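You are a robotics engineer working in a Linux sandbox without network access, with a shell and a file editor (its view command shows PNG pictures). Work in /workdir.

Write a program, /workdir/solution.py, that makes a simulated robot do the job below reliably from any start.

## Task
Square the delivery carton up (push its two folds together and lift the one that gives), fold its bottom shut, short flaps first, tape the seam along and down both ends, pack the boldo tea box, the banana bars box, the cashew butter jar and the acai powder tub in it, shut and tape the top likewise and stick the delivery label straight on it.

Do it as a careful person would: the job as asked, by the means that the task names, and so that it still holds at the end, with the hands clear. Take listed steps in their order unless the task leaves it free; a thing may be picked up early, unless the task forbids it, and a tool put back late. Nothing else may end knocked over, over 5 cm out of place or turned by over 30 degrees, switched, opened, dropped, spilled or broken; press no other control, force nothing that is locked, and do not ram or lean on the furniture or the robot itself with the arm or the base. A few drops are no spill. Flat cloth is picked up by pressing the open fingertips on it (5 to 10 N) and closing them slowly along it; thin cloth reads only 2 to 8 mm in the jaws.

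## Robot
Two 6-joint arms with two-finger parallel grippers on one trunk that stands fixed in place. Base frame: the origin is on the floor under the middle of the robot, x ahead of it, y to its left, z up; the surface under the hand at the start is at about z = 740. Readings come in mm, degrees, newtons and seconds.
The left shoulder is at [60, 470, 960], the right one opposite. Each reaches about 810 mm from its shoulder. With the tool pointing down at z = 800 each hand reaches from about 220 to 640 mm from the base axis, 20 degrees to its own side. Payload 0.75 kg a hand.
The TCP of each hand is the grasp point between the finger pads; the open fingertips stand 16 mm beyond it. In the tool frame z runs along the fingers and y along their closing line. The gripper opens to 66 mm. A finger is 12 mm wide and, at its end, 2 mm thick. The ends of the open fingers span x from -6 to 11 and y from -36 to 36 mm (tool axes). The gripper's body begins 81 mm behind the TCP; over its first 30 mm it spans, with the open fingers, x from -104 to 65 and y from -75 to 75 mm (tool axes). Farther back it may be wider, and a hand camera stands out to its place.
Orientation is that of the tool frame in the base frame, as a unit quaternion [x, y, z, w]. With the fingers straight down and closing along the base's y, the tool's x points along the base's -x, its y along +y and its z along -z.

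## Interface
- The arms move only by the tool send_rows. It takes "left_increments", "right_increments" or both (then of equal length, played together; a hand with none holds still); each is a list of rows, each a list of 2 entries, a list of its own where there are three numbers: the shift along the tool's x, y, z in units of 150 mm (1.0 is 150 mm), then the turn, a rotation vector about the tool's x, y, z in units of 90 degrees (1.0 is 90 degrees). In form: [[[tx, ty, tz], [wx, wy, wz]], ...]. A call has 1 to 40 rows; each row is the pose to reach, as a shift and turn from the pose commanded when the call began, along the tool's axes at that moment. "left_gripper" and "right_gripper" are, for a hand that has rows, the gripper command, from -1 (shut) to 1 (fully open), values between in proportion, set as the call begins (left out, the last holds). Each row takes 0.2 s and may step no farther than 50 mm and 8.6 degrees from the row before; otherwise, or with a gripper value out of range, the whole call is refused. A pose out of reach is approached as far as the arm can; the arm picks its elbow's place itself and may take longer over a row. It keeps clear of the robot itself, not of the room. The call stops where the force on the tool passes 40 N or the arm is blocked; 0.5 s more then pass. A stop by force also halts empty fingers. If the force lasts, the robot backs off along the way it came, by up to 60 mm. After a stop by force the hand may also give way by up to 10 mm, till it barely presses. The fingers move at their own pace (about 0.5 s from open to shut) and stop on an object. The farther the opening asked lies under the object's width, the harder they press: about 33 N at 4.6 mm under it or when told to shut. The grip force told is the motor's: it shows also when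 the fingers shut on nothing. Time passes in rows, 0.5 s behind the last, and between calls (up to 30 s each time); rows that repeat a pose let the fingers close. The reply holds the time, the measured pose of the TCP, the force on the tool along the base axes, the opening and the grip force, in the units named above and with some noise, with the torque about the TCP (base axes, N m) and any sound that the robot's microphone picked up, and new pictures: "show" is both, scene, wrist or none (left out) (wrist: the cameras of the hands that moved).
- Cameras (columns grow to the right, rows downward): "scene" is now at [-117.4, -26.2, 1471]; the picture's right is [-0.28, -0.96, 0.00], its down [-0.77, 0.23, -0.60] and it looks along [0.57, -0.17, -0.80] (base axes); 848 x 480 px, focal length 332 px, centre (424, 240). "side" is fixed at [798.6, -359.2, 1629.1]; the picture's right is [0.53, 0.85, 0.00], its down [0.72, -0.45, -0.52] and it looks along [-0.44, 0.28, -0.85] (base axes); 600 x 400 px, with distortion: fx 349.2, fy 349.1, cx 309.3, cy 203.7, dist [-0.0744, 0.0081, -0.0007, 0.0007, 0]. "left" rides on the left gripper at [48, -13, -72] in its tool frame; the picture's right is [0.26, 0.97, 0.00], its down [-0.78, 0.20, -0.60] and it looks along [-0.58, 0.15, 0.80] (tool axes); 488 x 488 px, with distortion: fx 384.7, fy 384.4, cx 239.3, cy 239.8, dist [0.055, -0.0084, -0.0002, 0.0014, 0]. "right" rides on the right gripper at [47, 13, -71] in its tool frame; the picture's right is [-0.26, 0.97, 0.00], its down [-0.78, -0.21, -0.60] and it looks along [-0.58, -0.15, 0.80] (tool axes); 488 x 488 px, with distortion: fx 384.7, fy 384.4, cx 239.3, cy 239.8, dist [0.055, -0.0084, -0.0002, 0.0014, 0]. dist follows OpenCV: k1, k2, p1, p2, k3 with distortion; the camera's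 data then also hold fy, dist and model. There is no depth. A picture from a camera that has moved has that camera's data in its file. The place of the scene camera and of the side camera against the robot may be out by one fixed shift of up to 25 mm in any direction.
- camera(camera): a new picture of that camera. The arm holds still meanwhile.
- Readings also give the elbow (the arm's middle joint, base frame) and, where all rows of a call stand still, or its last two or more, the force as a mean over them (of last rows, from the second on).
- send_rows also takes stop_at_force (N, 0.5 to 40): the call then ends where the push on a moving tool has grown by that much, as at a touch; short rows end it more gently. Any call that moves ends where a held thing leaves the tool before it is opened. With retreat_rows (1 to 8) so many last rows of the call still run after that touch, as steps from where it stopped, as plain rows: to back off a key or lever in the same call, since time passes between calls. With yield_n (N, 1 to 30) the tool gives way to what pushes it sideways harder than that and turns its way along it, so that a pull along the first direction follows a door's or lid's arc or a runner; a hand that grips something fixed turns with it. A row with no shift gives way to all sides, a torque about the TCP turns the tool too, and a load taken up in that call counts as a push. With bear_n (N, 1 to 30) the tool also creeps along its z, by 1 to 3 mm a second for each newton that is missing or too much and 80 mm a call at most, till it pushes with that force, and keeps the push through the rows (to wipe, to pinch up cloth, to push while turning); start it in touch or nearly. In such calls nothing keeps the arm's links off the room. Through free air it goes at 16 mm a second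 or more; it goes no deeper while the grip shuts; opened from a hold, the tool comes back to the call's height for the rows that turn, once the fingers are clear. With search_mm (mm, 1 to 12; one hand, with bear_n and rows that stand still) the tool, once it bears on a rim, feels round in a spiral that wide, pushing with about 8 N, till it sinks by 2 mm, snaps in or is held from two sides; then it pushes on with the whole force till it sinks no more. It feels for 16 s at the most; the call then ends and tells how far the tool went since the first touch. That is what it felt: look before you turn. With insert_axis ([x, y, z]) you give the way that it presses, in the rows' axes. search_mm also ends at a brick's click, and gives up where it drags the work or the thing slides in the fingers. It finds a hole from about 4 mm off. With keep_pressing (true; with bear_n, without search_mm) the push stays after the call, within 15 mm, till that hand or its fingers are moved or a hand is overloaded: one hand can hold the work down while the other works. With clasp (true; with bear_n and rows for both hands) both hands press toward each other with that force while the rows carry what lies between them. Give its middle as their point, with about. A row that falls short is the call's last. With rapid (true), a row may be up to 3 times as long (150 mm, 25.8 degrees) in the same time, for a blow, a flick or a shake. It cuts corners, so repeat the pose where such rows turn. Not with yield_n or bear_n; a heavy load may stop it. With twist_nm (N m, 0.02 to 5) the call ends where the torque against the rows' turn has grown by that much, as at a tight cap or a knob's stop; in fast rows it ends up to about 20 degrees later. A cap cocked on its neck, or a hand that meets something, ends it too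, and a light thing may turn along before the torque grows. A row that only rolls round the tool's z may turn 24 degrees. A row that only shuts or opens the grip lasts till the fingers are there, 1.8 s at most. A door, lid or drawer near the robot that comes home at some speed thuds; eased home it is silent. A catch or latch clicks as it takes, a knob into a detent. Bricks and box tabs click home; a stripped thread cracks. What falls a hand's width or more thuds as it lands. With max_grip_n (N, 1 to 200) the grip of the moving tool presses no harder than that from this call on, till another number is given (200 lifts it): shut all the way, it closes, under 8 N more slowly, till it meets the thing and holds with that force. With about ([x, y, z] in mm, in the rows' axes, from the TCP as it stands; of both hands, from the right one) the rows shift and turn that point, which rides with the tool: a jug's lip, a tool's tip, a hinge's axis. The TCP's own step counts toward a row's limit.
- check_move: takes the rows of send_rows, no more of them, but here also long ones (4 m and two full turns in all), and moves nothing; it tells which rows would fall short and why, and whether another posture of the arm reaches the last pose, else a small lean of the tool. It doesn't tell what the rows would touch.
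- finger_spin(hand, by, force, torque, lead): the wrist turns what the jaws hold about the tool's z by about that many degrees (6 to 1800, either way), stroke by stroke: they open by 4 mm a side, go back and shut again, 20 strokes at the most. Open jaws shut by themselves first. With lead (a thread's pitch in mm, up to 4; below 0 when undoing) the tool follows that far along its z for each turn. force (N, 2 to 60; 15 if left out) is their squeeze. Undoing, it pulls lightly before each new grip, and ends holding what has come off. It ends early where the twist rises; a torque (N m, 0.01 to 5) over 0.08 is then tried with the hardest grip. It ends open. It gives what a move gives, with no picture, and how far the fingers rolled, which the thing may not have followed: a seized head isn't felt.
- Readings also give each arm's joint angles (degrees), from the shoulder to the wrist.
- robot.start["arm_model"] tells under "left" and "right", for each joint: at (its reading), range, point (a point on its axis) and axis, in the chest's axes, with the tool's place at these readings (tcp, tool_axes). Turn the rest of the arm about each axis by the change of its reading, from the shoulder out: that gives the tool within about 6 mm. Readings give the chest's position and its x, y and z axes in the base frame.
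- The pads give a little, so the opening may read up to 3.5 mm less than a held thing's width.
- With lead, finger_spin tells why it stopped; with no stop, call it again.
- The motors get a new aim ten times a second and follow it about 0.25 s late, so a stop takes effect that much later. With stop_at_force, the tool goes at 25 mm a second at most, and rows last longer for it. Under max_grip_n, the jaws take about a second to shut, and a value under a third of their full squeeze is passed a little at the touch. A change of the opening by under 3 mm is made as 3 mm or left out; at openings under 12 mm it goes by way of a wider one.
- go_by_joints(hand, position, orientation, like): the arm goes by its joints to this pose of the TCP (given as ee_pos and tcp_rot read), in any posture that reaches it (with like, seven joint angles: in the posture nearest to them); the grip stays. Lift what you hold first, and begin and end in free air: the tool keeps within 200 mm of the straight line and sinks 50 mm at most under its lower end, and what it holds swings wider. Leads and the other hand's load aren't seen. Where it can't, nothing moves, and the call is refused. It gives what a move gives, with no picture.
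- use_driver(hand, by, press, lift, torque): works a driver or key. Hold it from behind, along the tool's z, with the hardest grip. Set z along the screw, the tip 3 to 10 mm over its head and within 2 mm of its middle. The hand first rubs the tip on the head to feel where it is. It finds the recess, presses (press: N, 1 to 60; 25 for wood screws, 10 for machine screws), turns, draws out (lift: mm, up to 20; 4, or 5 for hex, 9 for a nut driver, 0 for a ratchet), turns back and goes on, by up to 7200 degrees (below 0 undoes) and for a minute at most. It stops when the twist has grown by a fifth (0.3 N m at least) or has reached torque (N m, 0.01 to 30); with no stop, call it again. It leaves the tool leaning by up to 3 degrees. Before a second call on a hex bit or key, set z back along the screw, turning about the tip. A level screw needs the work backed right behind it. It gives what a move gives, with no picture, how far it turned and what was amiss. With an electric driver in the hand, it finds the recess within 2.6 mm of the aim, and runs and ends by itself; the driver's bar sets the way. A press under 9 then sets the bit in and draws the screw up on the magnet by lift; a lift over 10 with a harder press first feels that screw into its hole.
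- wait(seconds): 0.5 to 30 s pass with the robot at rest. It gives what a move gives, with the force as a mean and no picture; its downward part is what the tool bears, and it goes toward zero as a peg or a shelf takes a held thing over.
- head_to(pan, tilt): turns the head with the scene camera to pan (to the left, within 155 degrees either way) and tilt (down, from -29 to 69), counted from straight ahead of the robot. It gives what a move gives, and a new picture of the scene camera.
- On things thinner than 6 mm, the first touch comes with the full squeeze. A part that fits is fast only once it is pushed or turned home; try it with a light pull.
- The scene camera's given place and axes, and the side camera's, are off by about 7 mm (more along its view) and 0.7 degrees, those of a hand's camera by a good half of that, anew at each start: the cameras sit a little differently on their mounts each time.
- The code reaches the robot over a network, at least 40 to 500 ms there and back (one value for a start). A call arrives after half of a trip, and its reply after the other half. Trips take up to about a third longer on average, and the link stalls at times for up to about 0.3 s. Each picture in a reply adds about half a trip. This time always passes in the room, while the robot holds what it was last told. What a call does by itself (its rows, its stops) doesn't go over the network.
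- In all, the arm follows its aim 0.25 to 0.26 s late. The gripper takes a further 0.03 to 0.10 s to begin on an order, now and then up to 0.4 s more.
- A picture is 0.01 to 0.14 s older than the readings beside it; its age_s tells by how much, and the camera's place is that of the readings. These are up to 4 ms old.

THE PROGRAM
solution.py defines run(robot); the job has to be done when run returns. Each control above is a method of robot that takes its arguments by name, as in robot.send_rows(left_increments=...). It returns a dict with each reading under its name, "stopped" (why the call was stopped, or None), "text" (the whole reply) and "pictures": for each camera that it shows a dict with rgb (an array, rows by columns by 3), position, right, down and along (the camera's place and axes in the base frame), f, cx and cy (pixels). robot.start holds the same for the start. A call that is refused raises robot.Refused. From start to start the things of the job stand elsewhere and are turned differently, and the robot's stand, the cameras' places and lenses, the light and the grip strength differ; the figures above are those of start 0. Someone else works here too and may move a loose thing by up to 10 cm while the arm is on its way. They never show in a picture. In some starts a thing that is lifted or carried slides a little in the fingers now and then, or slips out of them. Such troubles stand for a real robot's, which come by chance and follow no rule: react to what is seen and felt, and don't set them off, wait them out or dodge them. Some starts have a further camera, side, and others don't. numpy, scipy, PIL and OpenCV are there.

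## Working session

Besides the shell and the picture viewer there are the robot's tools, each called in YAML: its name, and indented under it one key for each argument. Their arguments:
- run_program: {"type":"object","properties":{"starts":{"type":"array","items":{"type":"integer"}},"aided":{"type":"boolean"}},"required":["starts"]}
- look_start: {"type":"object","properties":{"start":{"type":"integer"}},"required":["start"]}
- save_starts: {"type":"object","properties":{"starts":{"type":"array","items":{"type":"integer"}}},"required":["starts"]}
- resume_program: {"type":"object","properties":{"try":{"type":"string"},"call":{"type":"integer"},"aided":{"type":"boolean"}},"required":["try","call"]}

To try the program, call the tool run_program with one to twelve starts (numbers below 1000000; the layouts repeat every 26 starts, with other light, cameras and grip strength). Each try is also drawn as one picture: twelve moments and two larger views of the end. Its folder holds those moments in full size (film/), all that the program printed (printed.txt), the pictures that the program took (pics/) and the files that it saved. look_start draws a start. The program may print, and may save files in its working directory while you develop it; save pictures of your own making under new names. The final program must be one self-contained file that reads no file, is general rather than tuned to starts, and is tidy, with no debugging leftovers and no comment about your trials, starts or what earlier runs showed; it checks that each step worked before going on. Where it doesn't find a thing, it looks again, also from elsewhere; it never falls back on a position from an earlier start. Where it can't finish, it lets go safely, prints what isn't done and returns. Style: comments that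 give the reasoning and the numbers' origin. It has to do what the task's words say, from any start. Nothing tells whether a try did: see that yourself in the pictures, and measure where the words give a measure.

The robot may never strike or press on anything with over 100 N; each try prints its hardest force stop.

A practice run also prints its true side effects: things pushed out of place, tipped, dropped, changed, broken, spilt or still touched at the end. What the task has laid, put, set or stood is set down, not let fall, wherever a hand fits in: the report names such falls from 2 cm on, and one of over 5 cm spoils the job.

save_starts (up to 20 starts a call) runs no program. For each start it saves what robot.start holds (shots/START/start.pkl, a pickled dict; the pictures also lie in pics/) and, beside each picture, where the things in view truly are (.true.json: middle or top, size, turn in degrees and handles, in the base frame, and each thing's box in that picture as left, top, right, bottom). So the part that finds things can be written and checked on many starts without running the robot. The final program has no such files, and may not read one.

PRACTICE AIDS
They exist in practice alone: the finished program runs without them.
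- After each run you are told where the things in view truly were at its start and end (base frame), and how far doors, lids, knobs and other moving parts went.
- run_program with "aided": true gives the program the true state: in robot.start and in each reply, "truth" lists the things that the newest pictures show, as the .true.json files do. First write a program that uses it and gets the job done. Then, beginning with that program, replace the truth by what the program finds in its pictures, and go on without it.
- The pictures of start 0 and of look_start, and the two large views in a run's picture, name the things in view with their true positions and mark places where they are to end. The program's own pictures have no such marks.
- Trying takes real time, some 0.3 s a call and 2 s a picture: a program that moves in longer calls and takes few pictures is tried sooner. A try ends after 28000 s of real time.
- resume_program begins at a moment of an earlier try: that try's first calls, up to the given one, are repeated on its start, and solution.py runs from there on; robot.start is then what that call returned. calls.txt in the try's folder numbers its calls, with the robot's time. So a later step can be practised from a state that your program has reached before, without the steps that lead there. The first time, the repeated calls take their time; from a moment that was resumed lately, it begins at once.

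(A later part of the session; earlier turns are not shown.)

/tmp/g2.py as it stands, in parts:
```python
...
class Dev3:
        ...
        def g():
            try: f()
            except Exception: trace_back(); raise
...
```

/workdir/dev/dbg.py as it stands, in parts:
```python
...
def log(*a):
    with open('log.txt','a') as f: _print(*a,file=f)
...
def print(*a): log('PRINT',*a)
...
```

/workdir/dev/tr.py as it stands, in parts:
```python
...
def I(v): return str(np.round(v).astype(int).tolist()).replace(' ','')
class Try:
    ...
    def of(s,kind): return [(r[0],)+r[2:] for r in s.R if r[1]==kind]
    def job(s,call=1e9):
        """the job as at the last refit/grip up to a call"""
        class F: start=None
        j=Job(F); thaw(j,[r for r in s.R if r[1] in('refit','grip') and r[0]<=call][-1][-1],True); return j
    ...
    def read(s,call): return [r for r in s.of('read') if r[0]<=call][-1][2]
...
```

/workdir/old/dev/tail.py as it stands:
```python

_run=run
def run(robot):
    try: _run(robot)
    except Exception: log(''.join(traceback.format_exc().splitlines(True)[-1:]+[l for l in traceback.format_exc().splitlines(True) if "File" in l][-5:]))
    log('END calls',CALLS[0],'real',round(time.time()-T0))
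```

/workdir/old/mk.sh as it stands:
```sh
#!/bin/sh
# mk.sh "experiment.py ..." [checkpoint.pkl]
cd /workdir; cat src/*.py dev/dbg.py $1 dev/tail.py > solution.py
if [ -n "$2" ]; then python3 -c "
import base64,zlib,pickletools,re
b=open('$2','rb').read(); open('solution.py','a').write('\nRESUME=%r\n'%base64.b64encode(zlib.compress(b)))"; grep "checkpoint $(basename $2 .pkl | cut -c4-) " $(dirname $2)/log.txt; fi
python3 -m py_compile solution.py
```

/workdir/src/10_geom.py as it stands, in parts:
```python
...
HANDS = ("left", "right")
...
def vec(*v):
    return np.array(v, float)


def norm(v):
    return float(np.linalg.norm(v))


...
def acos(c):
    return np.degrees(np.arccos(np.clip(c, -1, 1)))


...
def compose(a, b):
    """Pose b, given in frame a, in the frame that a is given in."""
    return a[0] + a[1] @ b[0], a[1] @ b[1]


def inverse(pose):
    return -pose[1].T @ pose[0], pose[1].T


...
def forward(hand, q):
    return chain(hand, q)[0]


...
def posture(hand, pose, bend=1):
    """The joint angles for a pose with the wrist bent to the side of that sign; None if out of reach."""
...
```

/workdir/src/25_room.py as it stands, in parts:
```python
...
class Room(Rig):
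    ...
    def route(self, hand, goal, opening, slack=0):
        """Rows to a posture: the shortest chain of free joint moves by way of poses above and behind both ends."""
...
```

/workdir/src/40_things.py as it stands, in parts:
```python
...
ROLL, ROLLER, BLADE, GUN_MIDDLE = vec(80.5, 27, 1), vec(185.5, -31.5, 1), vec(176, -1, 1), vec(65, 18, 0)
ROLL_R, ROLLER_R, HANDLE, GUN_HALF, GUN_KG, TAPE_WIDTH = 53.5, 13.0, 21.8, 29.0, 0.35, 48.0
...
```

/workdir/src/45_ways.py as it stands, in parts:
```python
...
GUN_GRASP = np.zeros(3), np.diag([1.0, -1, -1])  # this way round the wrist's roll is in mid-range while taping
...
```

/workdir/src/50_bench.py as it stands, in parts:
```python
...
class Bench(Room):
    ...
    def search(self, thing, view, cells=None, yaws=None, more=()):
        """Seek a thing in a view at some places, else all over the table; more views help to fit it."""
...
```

```bash
cd /workdir && sed -n 165,272p src/25_room.py; grep -n -A48 "^def gun_lifts" src/45_ways.py; cd dev; cat > x8.py <<'E'
from tr import *
t=Try(128); j=t.job(625); r=t.read(625); r2=t.read(626)
for h in HANDS: j.arms[h].q=r[h]['q']
print('start',I(r['right']['q']),'stop at',I(r2['right']['pose'][0]),I(posture('right',r2['right']['pose'],1)),I(posture('right',r2['right']['pose'],-1)))
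j.things.remove(j.gun); j.held['right']=j.gun,inverse(GUN_GRASP); j.arms['right'].load=GUN_KG
T=j.route('right',vec(7,24,95,-71,-59,59),22); last=None
for k,q in enumerate(T):
    p,R=compose(forward('right',q),inverse(GUN_GRASP)); m=p+R@GUN_MIDDLE
    if k%3==0: print(k,I(q),'tcp',I(p),'mid',I(m),'nose',R[:,0],'up',R[:,2],'v',last is not None and round(5*norm(m-last)))
    last=m
print(j.table.state)
E
python3 x8.py
```

```text
    def judge(self, way, gap):
        """The least gap along a way, and how awkward its postures are."""
        try:
            track = self.track(way)
        except Trouble:
            return -np.inf, 0
        straight = max(0, 30 - np.abs(track[:, 4]).min()) + max(0, 55 - track[:, 2].min())
        twisted = max(0, np.abs(track[:, [3, 5]]).max() - 155)
        far = np.abs(track[0] - self.arms[way.hand].q).max()
        return min(map(gap, track)), 0.3 * (straight + twisted) + 0.02 * far

    def choose(self, hand, ways, thing=None, opening=None, skip=(), least=3.0, enough=12.0):
        """Of several sets of legs that would do, the Way with most room; the earlier, the better liked."""
        best, best_score, gauge, good = None, -np.inf, self.gauge(hand, opening, skip), 0
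        for rank, legs in enumerate(ways):
            if best_score > enough - 0.3 * rank or good >= 8:
                break
            for bend in (1, -1):
                way = Way(hand, legs, thing, opening, bend)
                # Some reach is kept in hand for what a closer look will change.
                if all(stretch(hand, pose) < STRETCH - 6 and posture(hand, pose, bend) is not None
                       for pose in way.poses()):
                    gap, awkward = self.judge(way, gauge)
                    score = min(gap, enough) - awkward - 0.3 * rank
                    good += gap >= least
                    if gap >= least and score > best_score:
                        best, best_score = way, score
        if best is None:
            raise Cramped(f"the {hand} hand has no room or reach for its next move")
        return best

    def route(self, hand, goal, opening, slack=0):
        """Rows to a posture: the shortest chain of free joint moves by way of poses above and behind both ends."""
        ends = [self.arms[hand].q, goal]
        gap = self.gauge(hand, max(opening, self.opening(hand)))
        tight = [(forward(hand, q)[0], gap(q)) for q in ends]
        ease = np.minimum(-slack, np.minimum(*(self.ease(hand, q) - 0.5 for q in ends)))

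        def easy(q):
            return np.all(self.ease(hand, q) >= ease)

        def free(q):
            # An end may lie close to things; the gap has to grow from there.
            p = forward(hand, q)[0]
            return easy(q) and gap(q) >= min(ROOMY, *(g - 2 + 0.12 * norm(p - at) for at, g in tight))

        def passable(a, b):
            steps = 2 + int(np.abs(b - a) @ vec(11, 11, 8, 3, 4, 2) / 25)  # mm a degree, each joint
            return all(map(free, self.dice.permutation(np.linspace(a, b, steps))))

        nodes = list(ends)
        for q, back, up in itertools.product(ends, (0, 50, 130), (0, 50, 130, 250)):
            p, R = forward(hand, q)
            nodes.append(posture(hand, (p - back * R[:, 2] + up * Z, R), q[4]) if back or up else None)
        drawn = ends[0] + np.outer(self.dice.random(600), goal - ends[0])
        drawn += self.dice.normal(vec(0, -15, 0, 0, 0, 0), vec(20, 20, 20, 40, 25, 25), drawn.shape)
        drawn = np.clip(drawn, LOWEST + 10, HIGHEST - 10)
        nodes += itertools.islice(filter(easy, drawn), 120)
        if ends[0][4] * goal[4] < 0:
            straight = itertools.islice(filter(easy, drawn[::-1] * (1, 1, 1, 1, 0, 1)), 60)
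            nodes += [np.r_[q[:4], bend, q[5]] for q in straight for bend in (-BENT - 2, BENT + 2)]
        nodes = np.array(ends + [q for q in nodes[2:] if q is not None and abs(q[4]) >= BENT and free(q)])
        scaled = nodes * vec(2, 2, 1.7, 1, 1, 1)
        cost, passed = cdist(scaled, scaled) + 5, set()
        # The wrist goes over to its other side only by a short step of that joint alone.
        rest = np.delete(nodes, 4, 1)
        cost[(np.outer(nodes[:, 4], nodes[:, 4]) < 0) & (cdist(rest, rest) > 0)] = np.inf
        cost[(np.outer(nodes[:, 4], nodes[:, 4]) < -(BENT + 3) ** 2)] = np.inf
        for _ in range(800):
            length, before = dijkstra(cost, indices=1, return_predecessors=True)
            if np.isinf(length[0]):
                break
            path = [0]
            while path[-1] != 1:
                path.append(before[path[-1]])
            for a, b in zip(path, path[1:]):
                if (a, b) not in passed and not passable(nodes[a], nodes[b]):
                    cost[a, b] = cost[b, a] = np.inf
                    break
                passed.add((a, b))
            else:
                rows = [q for a, b in zip(path, path[1:]) for q in rows_between(hand, nodes[a], nodes[b])]
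                return [q for q in rows if abs(q[4]) >= BENT]
        if slack < 4:
            return self.route(hand, goal, opening, slack + 1.4)
        raise Cramped(f"the {hand} arm finds no free way")

    def travel(self, *ways):
        """Take the hands through free air to where their ways begin, together where they keep apart."""
        tracks = {way.hand: self.route(way.hand, way.start, way.opening or 0) for way in ways}
        grip = {way.hand: way.opening for way in ways if way.opening is not None}
        rows = max(3, *map(len, tracks.values()))
        tracks = {hand: track + track[-1:] * (rows - len(track)) for hand, track in tracks.items()}
        over = [hand for hand, track in tracks.items() if track[-1][4] * self.arms[hand].q[4] < 0]
        if len(ways) == 2:
            bodies = [map(self.body(hand, WIDE), track) for hand, track in tracks.items()]
            if over or min(map(gap_of_spheres, *bodies)) < ROOMY:
                for way in ways:
                    self.travel(way)
                return
        for hand in over:
            row = next(k for k, q in enumerate(tracks[hand]) if q[4] * self.arms[hand].q[4] < 0)
            self.play({hand: tracks[hand][:row] or [self.arms[hand].q]}, grip)
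            tracks[hand] = tracks[hand][row:]
            self.swing(hand, tracks[hand][0])
        self.play(tracks, grip)

231:def gun_lifts(home):
232-    """The hand's poses from the grip on the lying gun till it is up; home: the way toward the shoulder.
233-
234-    Lifted level, the gun would swing down between the pads. So it is slid nearer if it lies far
235-    out, and tilted on its nose before it leaves the table.
236-    """
237-    for slide, down, yaw, last in options((0, 40, 80, 120, 160), (-90, -60, -30, 0), ASKEW, (72, 62, 54)):
238-        toward = rot_z(down) @ X
239-        nose = ROLLER + ROLLER_R * toward - GUN_HALF * Z
240-
241-        def at(tilt, up=0, by=slide):
242-            R = turn(np.cross(Z, toward) * tilt)
243-            return compose((by * home + up * Z, rot_z(yaw)), compose((nose - R @ nose, R), GUN_GRASP))
244-        yield [at(0, 0, 0), at(0, 1), at(18), at(36), at(54), at(min(64, last), 4), at(last, 60)]
245-
246-
247-GUN_TAIL = vec(-75, 0, -4)  # held here, the gun pivots between the fingertips and hangs nose down
248-GUN_HANGING = TIP * Z - rot_y(-90) @ GUN_TAIL, rot_y(-90)
249-
250-
251-def hoist_ways(over, home):
252-    """Up till the gun's nose is clear of the table; over: how it lies; home: the way toward the shoulder."""
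253-    for cant, yaw, slide, lean in options((0, 12, 22), ASKEW, (0, 100, 200), (0, 25, -25, 50, -50)):
254-        R = rot_z(over + yaw) @ rot_y(180)
255-        grasp = tip_at(GUN_TAIL, rot_x(-cant * np.sign(home[1])) @ R @ rot_y(lean))
256-        yield dict(over=leg(shifted(grasp, 70 * Z)), down=leg(grasp, pace=20),
257-                   up=leg(tip_at(GUN_TAIL + slide * home + 280 * Z, R), pace=14))
258-
259-
260-def lower_ways(state):
261-    """The hanging gun lands on its nose, is laid over on an arc about that, and slid on into a state.
262-
263-    The fingers lean at first, so that their friction keeps the nose ahead.
264-    """
265-    nose = ROLLER + ROLLER_R * X - GUN_HALF * Z
266-    for short, yaw in options((0, 60, 120, 180, 240, 300), (0, -20, 20)):
267-        def at(tilt, up=0, back=short):
268-            tail = nose + rot_y(tilt) @ (GUN_TAIL - nose) + vec(-back, 0, up)
269-            return compose((state[:3], rot_z(state[3] + yaw)), tip_at(tail, rot_y(180 - 0.4 * tilt)))
270-        yield dict(over=leg(at(90, 30)), down=leg(*map(at, range(90, -1, -10)), at(0, 0, 0), pace=12),
271-                   up=leg(at(0, 70, 0), pace=25))
272-
273-
274-def tape_legs(grip, height, squeeze, firmer=0, pried=0):
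275-    """Up the far wall, along the seam toward the robot and down the near wall, 45 mm on each.
276-
277-    grip: the gun's pose in the hand; height: of the seam; squeeze: the jaws' N; firmer: N more on the
278-    walls; pried: degrees by which the handle has turned in the jaws. The tape sticks from about 4 N on.
279-    The roller passes the two edges in the air, or it would catch; the tape bridges 35 mm. The arm'sAttributeError: 'NoneType' object has no attribute 'rint'

The above exception was the direct cause of the following exception:

Traceback (most recent call last):
  File "/workdir/dev/x8.py", line 4, in <module>
    print('start',I(r['right']['q']),'stop at',I(r2['right']['pose'][0]),I(posture('right',r2['right']['pose'],1)),I(posture('right',r2['right']['pose'],-1)))
                                                                                                                   ~^^^^^^^^^^^^^^^^^^^^^^^^^^^^^^^^^^^^^^^^^
  File "/workdir/dev/tr.py", line 4, in I
    def I(v): return str(np.round(v).astype(int).tolist()).replace(' ','')
                         ~~~~~~~~^^^
TypeError: loop of ufunc does not support argument 0 of type NoneType which has no callable rint method
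```

```bash
cd /workdir/dev; sed -i "s/,I(posture('right',r2\['right'\]\['pose'\],1))//" x8.py; python3 x8.py; grep -n -A14 "^def rows_between" ../src/*.py | cut -d- -f3-; grep -n -A20 "    def ease" ../src/25_room.py; grep -n "^ROW_" ../src/*.py; sed -n 279,325p ../src/45_ways.py
```

```text
../src/25_room.py:34:def rows_between(hand, a, b):
    """Joint angles, a row each, along the straight line in joint space from a to b."""
    poses = [forward(hand, a + (b - a) * t) for t in np.linspace(0, 1, 7)]
    rows = max(np.abs(b - a).max() / ROW_JOINT, *(
        6 * max(norm(v[0] - u[0]) / ROW_MM, norm(turn_of(u[1].T @ v[1])) / ROW_DEG) for u, v in zip(poses, poses[1:])))
    return list(np.linspace(a, b, int(rows) + 2)[1:])


def options(*lists):
    """Every choice of one from each list, those from the lists' heads first."""
    picks = sorted(itertools.product(*(range(len(one)) for one in lists)), key=sum)
    return [[one[k] for one, k in zip(lists, pick)] for pick in picks]


Leg = namedtuple("Leg", "poses pace push")
148:    def ease(self, hand, q):
149-        """How far a posture is on the safe side of some limits for what the hand carries, in like measure.
150-
151-        With the elbow straighter than this, friction reads as a force that stops the arm. With the tool
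152-        steeper, the pads' friction no longer bears the gun's nose. The shoulder stalls at 11.4 N m.
153-        """
154-        load = self.arms[hand].load
155-        if load < HEAVY:
156-            return vec(q[2] - 48)
157-        lean, shoulder = acos(abs(forward(hand, q)[1][2, 2])), weight_torques(hand, q, load)[1]
158-        return vec(q[2] - 62, (lean - 62) / 4, 5 * (10 - shoulder))
159-
160-    def track(self, way):
161-        return np.array(self.tracks({way.hand: way.poses()}, 25, {way.hand: way.start})[way.hand])
162-
163-    def swept(self, way):
164-        return np.vstack(list(map(self.body(way.hand, way.opening), self.track(way))))
165-
166-    def judge(self, way, gap):
167-        """The least gap along a way, and how awkward its postures are."""
168-        try:
../src/20_rig.py:9:ROW_MM, ROW_DEG, ROW_JOINT = 45.0, 7.6, 14.0  # a row's limits, less room for that correction
    The roller passes the two edges in the air, or it would catch; the tape bridges 35 mm. The arm's
    first joint trails by some 4 mm at either end, so the line is aimed that much across the seam.
    """
    def pressing(along_n, up_n, *places, pace=6):
        force, poses = vec(along_n, 0, up_n), []
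        for along, up, handle in places:
            axes = rot_y(handle) @ rot_x(90)
            torque = (np.cross(axes @ ROLLER, force) + np.cross(axes @ GUN_MIDDLE, 9.81 * GUN_KG * Z))[1] / 1000
            # The wrist gives 7.5 degrees a N m. Past what the squeeze holds, the jaws are pried and give 26 more.
            prying = max(pried * (abs(along_n) > 4), min(10, 26 * (abs(torque) - 0.0195 * squeeze)))
            twist = 7.5 * torque + np.sign(torque) * min(prying, 14)
            roller = vec(along, -along / 32, BOARD + up)
            poses.append(compose((roller - axes @ ROLLER, rot_y(twist) @ axes), inverse(grip)))
        return leg(*poses, pace=pace, push=force / 0.6)

    def low(along, up):
        """A flat handle gives the wall little lever, but the hand's rail has to stay above the robot's stand."""
        return along, up, max(10, 15 + 0.35 * (837 - height - min(up, -12)))

    def cut(handle, up=-48):
        blade = (rot_y(handle) @ rot_x(90) @ (BLADE - ROLLER))[0]
        return pressing(min(5, 190 / handle), 0, (-END - max(ROLLER_R, blade), up, handle), pace=12)
    r, wall, far, near = ROLLER_R, END + ROLLER_R, -5.3 - firmer, 5.5 + firmer
    return dict(
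        over=pressing(0, 0, (wall + 15, 30, 94)), behind=pressing(0, 0, (wall + 12, -46, 94), pace=25),
        stick=pressing(far, 0, (wall, -48, 94), (wall, -36, 94), pace=4), climb=pressing(far, 1, (wall, -10, 94)),
        ease=pressing(-1, 0, (wall, -10, 94)), mount=pressing(0, 1, (wall - 3, 19, 94), (96, 21, 95)),
        begin=pressing(-1, -8, (96, r, 95), (50, r, 97)), run=pressing(-1, -8, (-65, r, 90), pace=12),
        edge=pressing(-1, -7, (-97, r, 88)),
        dip=pressing(0, -2, *np.linspace((-97, r, 88), low(-97, r), 8), pace=25),
        dismount=pressing(0, 0, low(-END, 18), low(-wall - 3, 16), low(-wall - 9, 4), low(-wall - 6, -4)),
        touch=pressing(3, 0, low(-wall, -11), pace=4), lean=pressing(near, 0, low(-wall, -14), pace=4),
        upper=pressing(near, -1, low(-wall, -30), pace=4), lower=pressing(near, -1, low(-wall, -45), pace=4),
        cut0=cut(36), cut1=cut(48), cut2=cut(58), cut3=cut(66), cut4=cut(66, -62),
        away=pressing(0, 0, (-END - 50, -50, 62), (-END - 50, 60, 62), pace=20))


def turn_over_path(carton, goal, sense):
    """Poses of the middle while the carton turns half round the base's y, to end at a goal (place, yaw)."""
    start, end = carton.state[:3] - Z * HIGH / 2, goal[:3] - Z * HIGH / 2
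    top = end[2] + 160  # the flaps' corners lie 190 mm from the middle
    turning = [(t, top) for t in np.linspace(0.1, 1, 7)]
    steps = [(0, start[2]), (0, start[2] + 25), *turning, (1, end[2] + 25), (1, end[2])]
    return [(t, (np.r_[(start + (end - start) * t)[:2], z],
                 rot_y(180 * t * sense) @ rot_z(carton.state[3] * (1 - t) - goal[3] * t))) for t, z in steps]

AttributeError: 'NoneType' object has no attribute 'rint'

The above exception was the direct cause of the following exception:

Traceback (most recent call last):
  File "/workdir/dev/x8.py", line 4, in <module>
    print('start',I(r['right']['q']),'stop at',I(r2['right']['pose'][0]),I(posture('right',r2['right']['pose'],-1)))
                                                                         ~^^^^^^^^^^^^^^^^^^^^^^^^^^^^^^^^^^^^^^^^^
  File "/workdir/dev/tr.py", line 4, in I
    def I(v): return str(np.round(v).astype(int).tolist()).replace(' ','')
                         ~~~~~~~~^^^
TypeError: loop of ufunc does not support argument 0 of type NoneType which has no callable rint method
```

```bash
cd /workdir/dev; sed -i "s/posture('right',r2\['right'\]\['pose'\],-1)/posture('right',r2['right']['pose'],1)/" x8.py; python3 x8.py 2>&1 | tail -22
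cat > x9.py <<'E'
from tr import *
import re
for d in sorted(glob.glob('/workdir/runs/0[89]*_start*')):
    if not os.path.exists(d+'/log.txt'): continue
    L=open(d+'/log.txt').read()
    for m in re.finditer(r"! (\d+) \w+ (.*)held thing left.*\n  EXC.*(tape|put_gun_back):",L):
        t=Try(d); c=int(m[1]); r=t.read(c)['right']; print(d[-12:],c,m[2][:45],I(r['pose'][0]),r['pose'][1][:,2],m[0].split('play:')[-1][:60])
E
python3 x9.py
```

```text
start [-31,50,67,33,107,127] stop at [636,-537,1140] [-7,7,91,-1,13,71]
0 [-30,47,68,37,103,125] tcp [488,-578,872] mid [545,-549,894] nose [0.9 0.3 0.1] up [ 0.2 -0.8  0.6] v False
3 [-26,39,72,52,90,121] tcp [552,-537,937] mid [601,-516,978] nose [0.9 0.2 0.4] up [-0.1 -0.8  0.6] v 178
6 [-23,30,75,66,78,117] tcp [600,-502,1020] mid [636,-491,1076] nose [0.7 0.  0.7] up [-0.4 -0.8  0.4] v 178
9 [-19,22,79,80,66,112] tcp [627,-477,1113] mid [649,-476,1177] nose [ 0.5 -0.2  0.9] up [-0.7 -0.7  0.2] v 169
12 [-16,19,80,74,56,108] tcp [637,-469,1118] mid [654,-457,1182] nose [ 0.4 -0.   0.9] up [-0.7 -0.6  0.3] v 80
15 [-13,19,79,59,48,103] tcp [646,-475,1089] mid [660,-441,1145] nose [0.4 0.3 0.9] up [-0.7 -0.5  0.5] v 61
18 [-10,18,79,43,40,99] tcp [655,-487,1077] mid [665,-435,1118] nose [0.3 0.6 0.7] up [-0.8 -0.3  0.6] v 40
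21 [-7,18,79,27,32,94] tcp [667,-497,1082] mid [670,-433,1103] nose [0.2 0.8 0.5] up [-0.8 -0.1  0.6] v 21
24 [-4,17,78,12,24,90] tcp [679,-498,1102] mid [676,-431,1100] nose [0.1 1.  0.2] up [-0.9 -0.   0.5] v 12
27 [-1,17,78,-4,15,85] tcp [691,-486,1133] mid [683,-424,1107] nose [-0.   1.  -0.1] up [-0.9  0.   0.3] v 25
30 [1,17,78,-14,-10,82] tcp [701,-452,1224] mid [702,-398,1183] nose [-0.   0.9 -0.4] up [-1.  -0.1 -0.1] v 350
33 [2,18,82,-29,-22,76] tcp [699,-407,1201] mid [699,-370,1145] nose [-0.1  0.7 -0.7] up [-1.  -0.2 -0.2] v 86
36 [4,20,86,-43,-34,71] tcp [683,-350,1166] mid [685,-331,1101] nose [-0.1  0.5 -0.9] up [-0.9 -0.4 -0.2] v 107
39 [5,22,91,-57,-47,65] tcp [648,-291,1119] mid [654,-288,1051] nose [-0.1  0.2 -1. ] up [-0.7 -0.7 -0.1] v 128
42 [7,24,95,-71,-59,59] tcp [592,-242,1063] mid [605,-249,997] nose [-0.1  0.  -1. ] up [-0.5 -0.9  0. ] v 144
[1035.5 -125.1  740.     8.3  729.7]
/085_start22 736 ['heard: thud', 'stopped in row 29 (right han [609,-677,1207] [ 0.9 -0.3 -0.3] 388 < travel:704 < tape:
/087_start45 230 ['stopped in row 5 (right hand): the held thi [491,-567,795] [-0.1  0.9 -0.4] 388 < move:422 < do:714 < do:2540 < set_down:1761 < put_gun_
097_start128 626 ['heard: thud', 'stopped in row 32 (right han [636,-537,1140] [ 0.9 -0.1 -0.3] 403 < travel:727 < tape:
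```

```bash
cd /workdir/dev; cat > x9.py <<'E'
from tr import *
import re
O=[]
for d in sorted(sum([glob.glob('/workdir/runs/%s_start*'%r) for r in sys.argv[1:]],[])):
    L=open(d+'/log.txt').read(); t=Try(d)
    for m in re.finditer(r"#(\d+) t(\d+) up R .* o2\d.*\n    chose R \['behind.* (\[.*\])\n((?:.*\n){1,3})",L):
        c=int(m[1]); r=t.read(c)['right']; R=compose(r['pose'],inverse(GUN_GRASP))[1]; g=re.search(r"grip \[(.*)\] \[(.*)\]",m[4])
        k=[x for x in t.of('grip') if x[0]>c]; F=t.job(k[0][0]).now['right_gripper_force'] if g else 0; dt=t.job(k[0][0]).now['time_s']-int(m[2]) if g else 0
        O.append((round(acos(R[2,2])),d[-11:],round(F),round(r['o'],1),I(r['q'][3:]),m[3],round(R[2,0],1),round(dt),g and vec(*map(float,g[1].split()+g[2].split()))[[0,2,4]]))
print(len(O))
for k,(lo,hi) in enumerate(((0,57),(57,66),(66,91))):
    A=np.array([o[-1] for o in O if lo<=o[0]<hi and o[-1] is not None]); print(lo,hi,len(A),np.percentile(A,[0,50,100],axis=0).T.ravel())
for o in O:
    if o[-1] is None or abs(o[-1][2])>5 or abs(o[-1][:2]).max()>5: print(*o)
print(np.percentile([o[2] for o in O if o[2]],[0,25,50,100]),np.percentile([o[7] for o in O if o[2]],[0,25,50,100]))
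E
python3 x9.py 085 087 088 090 092 097; grep -n "^LOWEST\|^HIGHEST\|^BENT" ../src/*.py; grep -n -A32 "^def posture" ../src/10_geom.py
```

```text
../src/10_geom.py:190:LOWEST = vec(-175, -104, 2, -175, -105, -175) + 3
../src/10_geom.py:191:HIGHEST = vec(175, 70, 178, 175, 126, 175) - 3
../src/10_geom.py:192:BENT = 8.0       # rows fall short where the wrist is straighter than this
222:def posture(hand, pose, bend=1):
223-    """The joint angles for a pose with the wrist bent to the side of that sign; None if out of reach."""
224-    p, R = pose
225-    d = p - R[:, 2] * HAND - SHOULDER[hand]
226-    far, upper = norm(d), norm(ELBOW)
227-    if not 100 < far < STRETCH:
228-        return None
229-    crank = atan2(ELBOW[0], ELBOW[2])
230-    waist = atan2(d[1], d[0])
231-    lift = atan2(np.hypot(d[0], d[1]), d[2]) - crank \
232-        - acos((upper ** 2 + far ** 2 - FOREARM ** 2) / (2 * upper * far))
233-    elbow = 180 + crank - acos((upper ** 2 + FOREARM ** 2 - far ** 2) / (2 * upper * FOREARM))
234-    M = (rot_z(waist) @ rot_y(lift + elbow - 90)).T @ R @ rot_y(-90)
235-    s = np.sign(bend)
236-    q = SENSE[hand] * (waist, lift, elbow, atan2(s * M[1, 0], -s * M[2, 0]), s * acos(M[0, 0]),
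237-                       atan2(s * M[0, 1], s * M[0, 2]))
238-    return q if np.all(q >= LOWEST) and np.all(q <= HIGHEST) and abs(q[4]) >= BENT else None
239-
240-
241-def weight_torques(hand, q, load):
242-    """Gravity's torque on each joint (N m), with rough link masses and a load (kg) at the TCP."""
243-    (p, R), axes, points = chain(hand, q)
244-    torques = np.zeros(6)
245-    for mass, at, joints in ((0.85, points[2], 2), (0.6, points[3], 3),
246-                             (0.7, p - 100 * R[:, 2], 6), (load, p, 6)):
247-        arms = np.cross(at - points[:joints], -Z)
248-        torques[:joints] += mass * 9.81e-3 * (arms * axes[:joints]).sum(1)
249-    return torques
250-
251-Traceback (most recent call last):
  File "/workdir/dev/x9.py", line 8, in <module>
    k=[x for x in t.of('grip') if x[0]>c]; F=t.job(k[0][0]).now['right_gripper_force'] if g else 0; dt=t.job(k[0][0]).now['time_s']-int(m[2]) if g else 0
                                                                                                       ~~~~~~~~~~~~~~~~~~^^^^^^^^^^
KeyError: 'time_s'
```

```bash
cd /workdir && ls && wc -l src/*.py && cat mk.sh && cat dev/x9.py
```

```text
__pycache__
data
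dev
dry.py
final_091.py
lg
mk.sh
old
pics
pr.sh
runs
sh.py
shots
sm
solution.py
src
src090
start0
v
   251 src/10_geom.py
   208 src/20_rig.py
   289 src/25_room.py
   170 src/30_sight.py
   138 src/35_fit.py
   116 src/40_things.py
   444 src/45_ways.py
   273 src/50_bench.py
   732 src/60_job.py
  2621 total
#!/bin/sh
# [UPTO=n] [SNAP=0] [LIMIT=s] mk.sh [runs/X/ckN.pkl ...] : development build of solution.py
cd /workdir; cat src/*.py dev/dbg.py $EXTRA > solution.py; echo "UPTO,SNAP,LIMIT=${UPTO:-99},${SNAP:-1},${LIMIT:-6000}" >> solution.py
if [ -n "$1" ]; then python3 -c "
import base64,zlib,pickle,sys
B=[open(f,'rb').read() for f in sys.argv[1:]]; open('solution.py','a').write('RESUME=%r\n'%base64.b64encode(zlib.compress(pickle.dumps(B)))); print('resume at calls',[pickle.loads(b)[1] for b in B])" "$@"; fi
python3 -m py_compile solution.py
from tr import *
import re
O=[]
for d in sorted(sum([glob.glob('/workdir/runs/%s_start*'%r) for r in sys.argv[1:]],[])):
    L=open(d+'/log.txt').read(); t=Try(d)
    for m in re.finditer(r"#(\d+) t(\d+) up R .* o2\d.*\n    chose R \['behind.* (\[.*\])\n((?:.*\n){1,3})",L):
        c=int(m[1]); r=t.read(c)['right']; R=compose(r['pose'],inverse(GUN_GRASP))[1]; g=re.search(r"grip \[(.*)\] \[(.*)\]",m[4])
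        k=[x for x in t.of('grip') if x[0]>c]; F=t.job(k[0][0]).now['right_gripper_force'] if g else 0; dt=t.job(k[0][0]).now['time_s']-int(m[2]) if g else 0
        O.append((round(acos(R[2,2])),d[-11:],round(F),round(r['o'],1),I(r['q'][3:]),m[3],round(R[2,0],1),round(dt),g and vec(*map(float,g[1].split()+g[2].split()))[[0,2,4]]))
print(len(O))
for k,(lo,hi) in enumerate(((0,57),(57,66),(66,91))):
    A=np.array([o[-1] for o in O if lo<=o[0]<hi and o[-1] is not None]); print(lo,hi,len(A),np.percentile(A,[0,50,100],axis=0).T.ravel())
for o in O:
    if o[-1] is None or abs(o[-1][2])>5 or abs(o[-1][:2]).max()>5: print(*o)
print(np.percentile([o[2] for o in O if o[2]],[0,25,50,100]),np.percentile([o[7] for o in O if o[2]],[0,25,50,100]))
```

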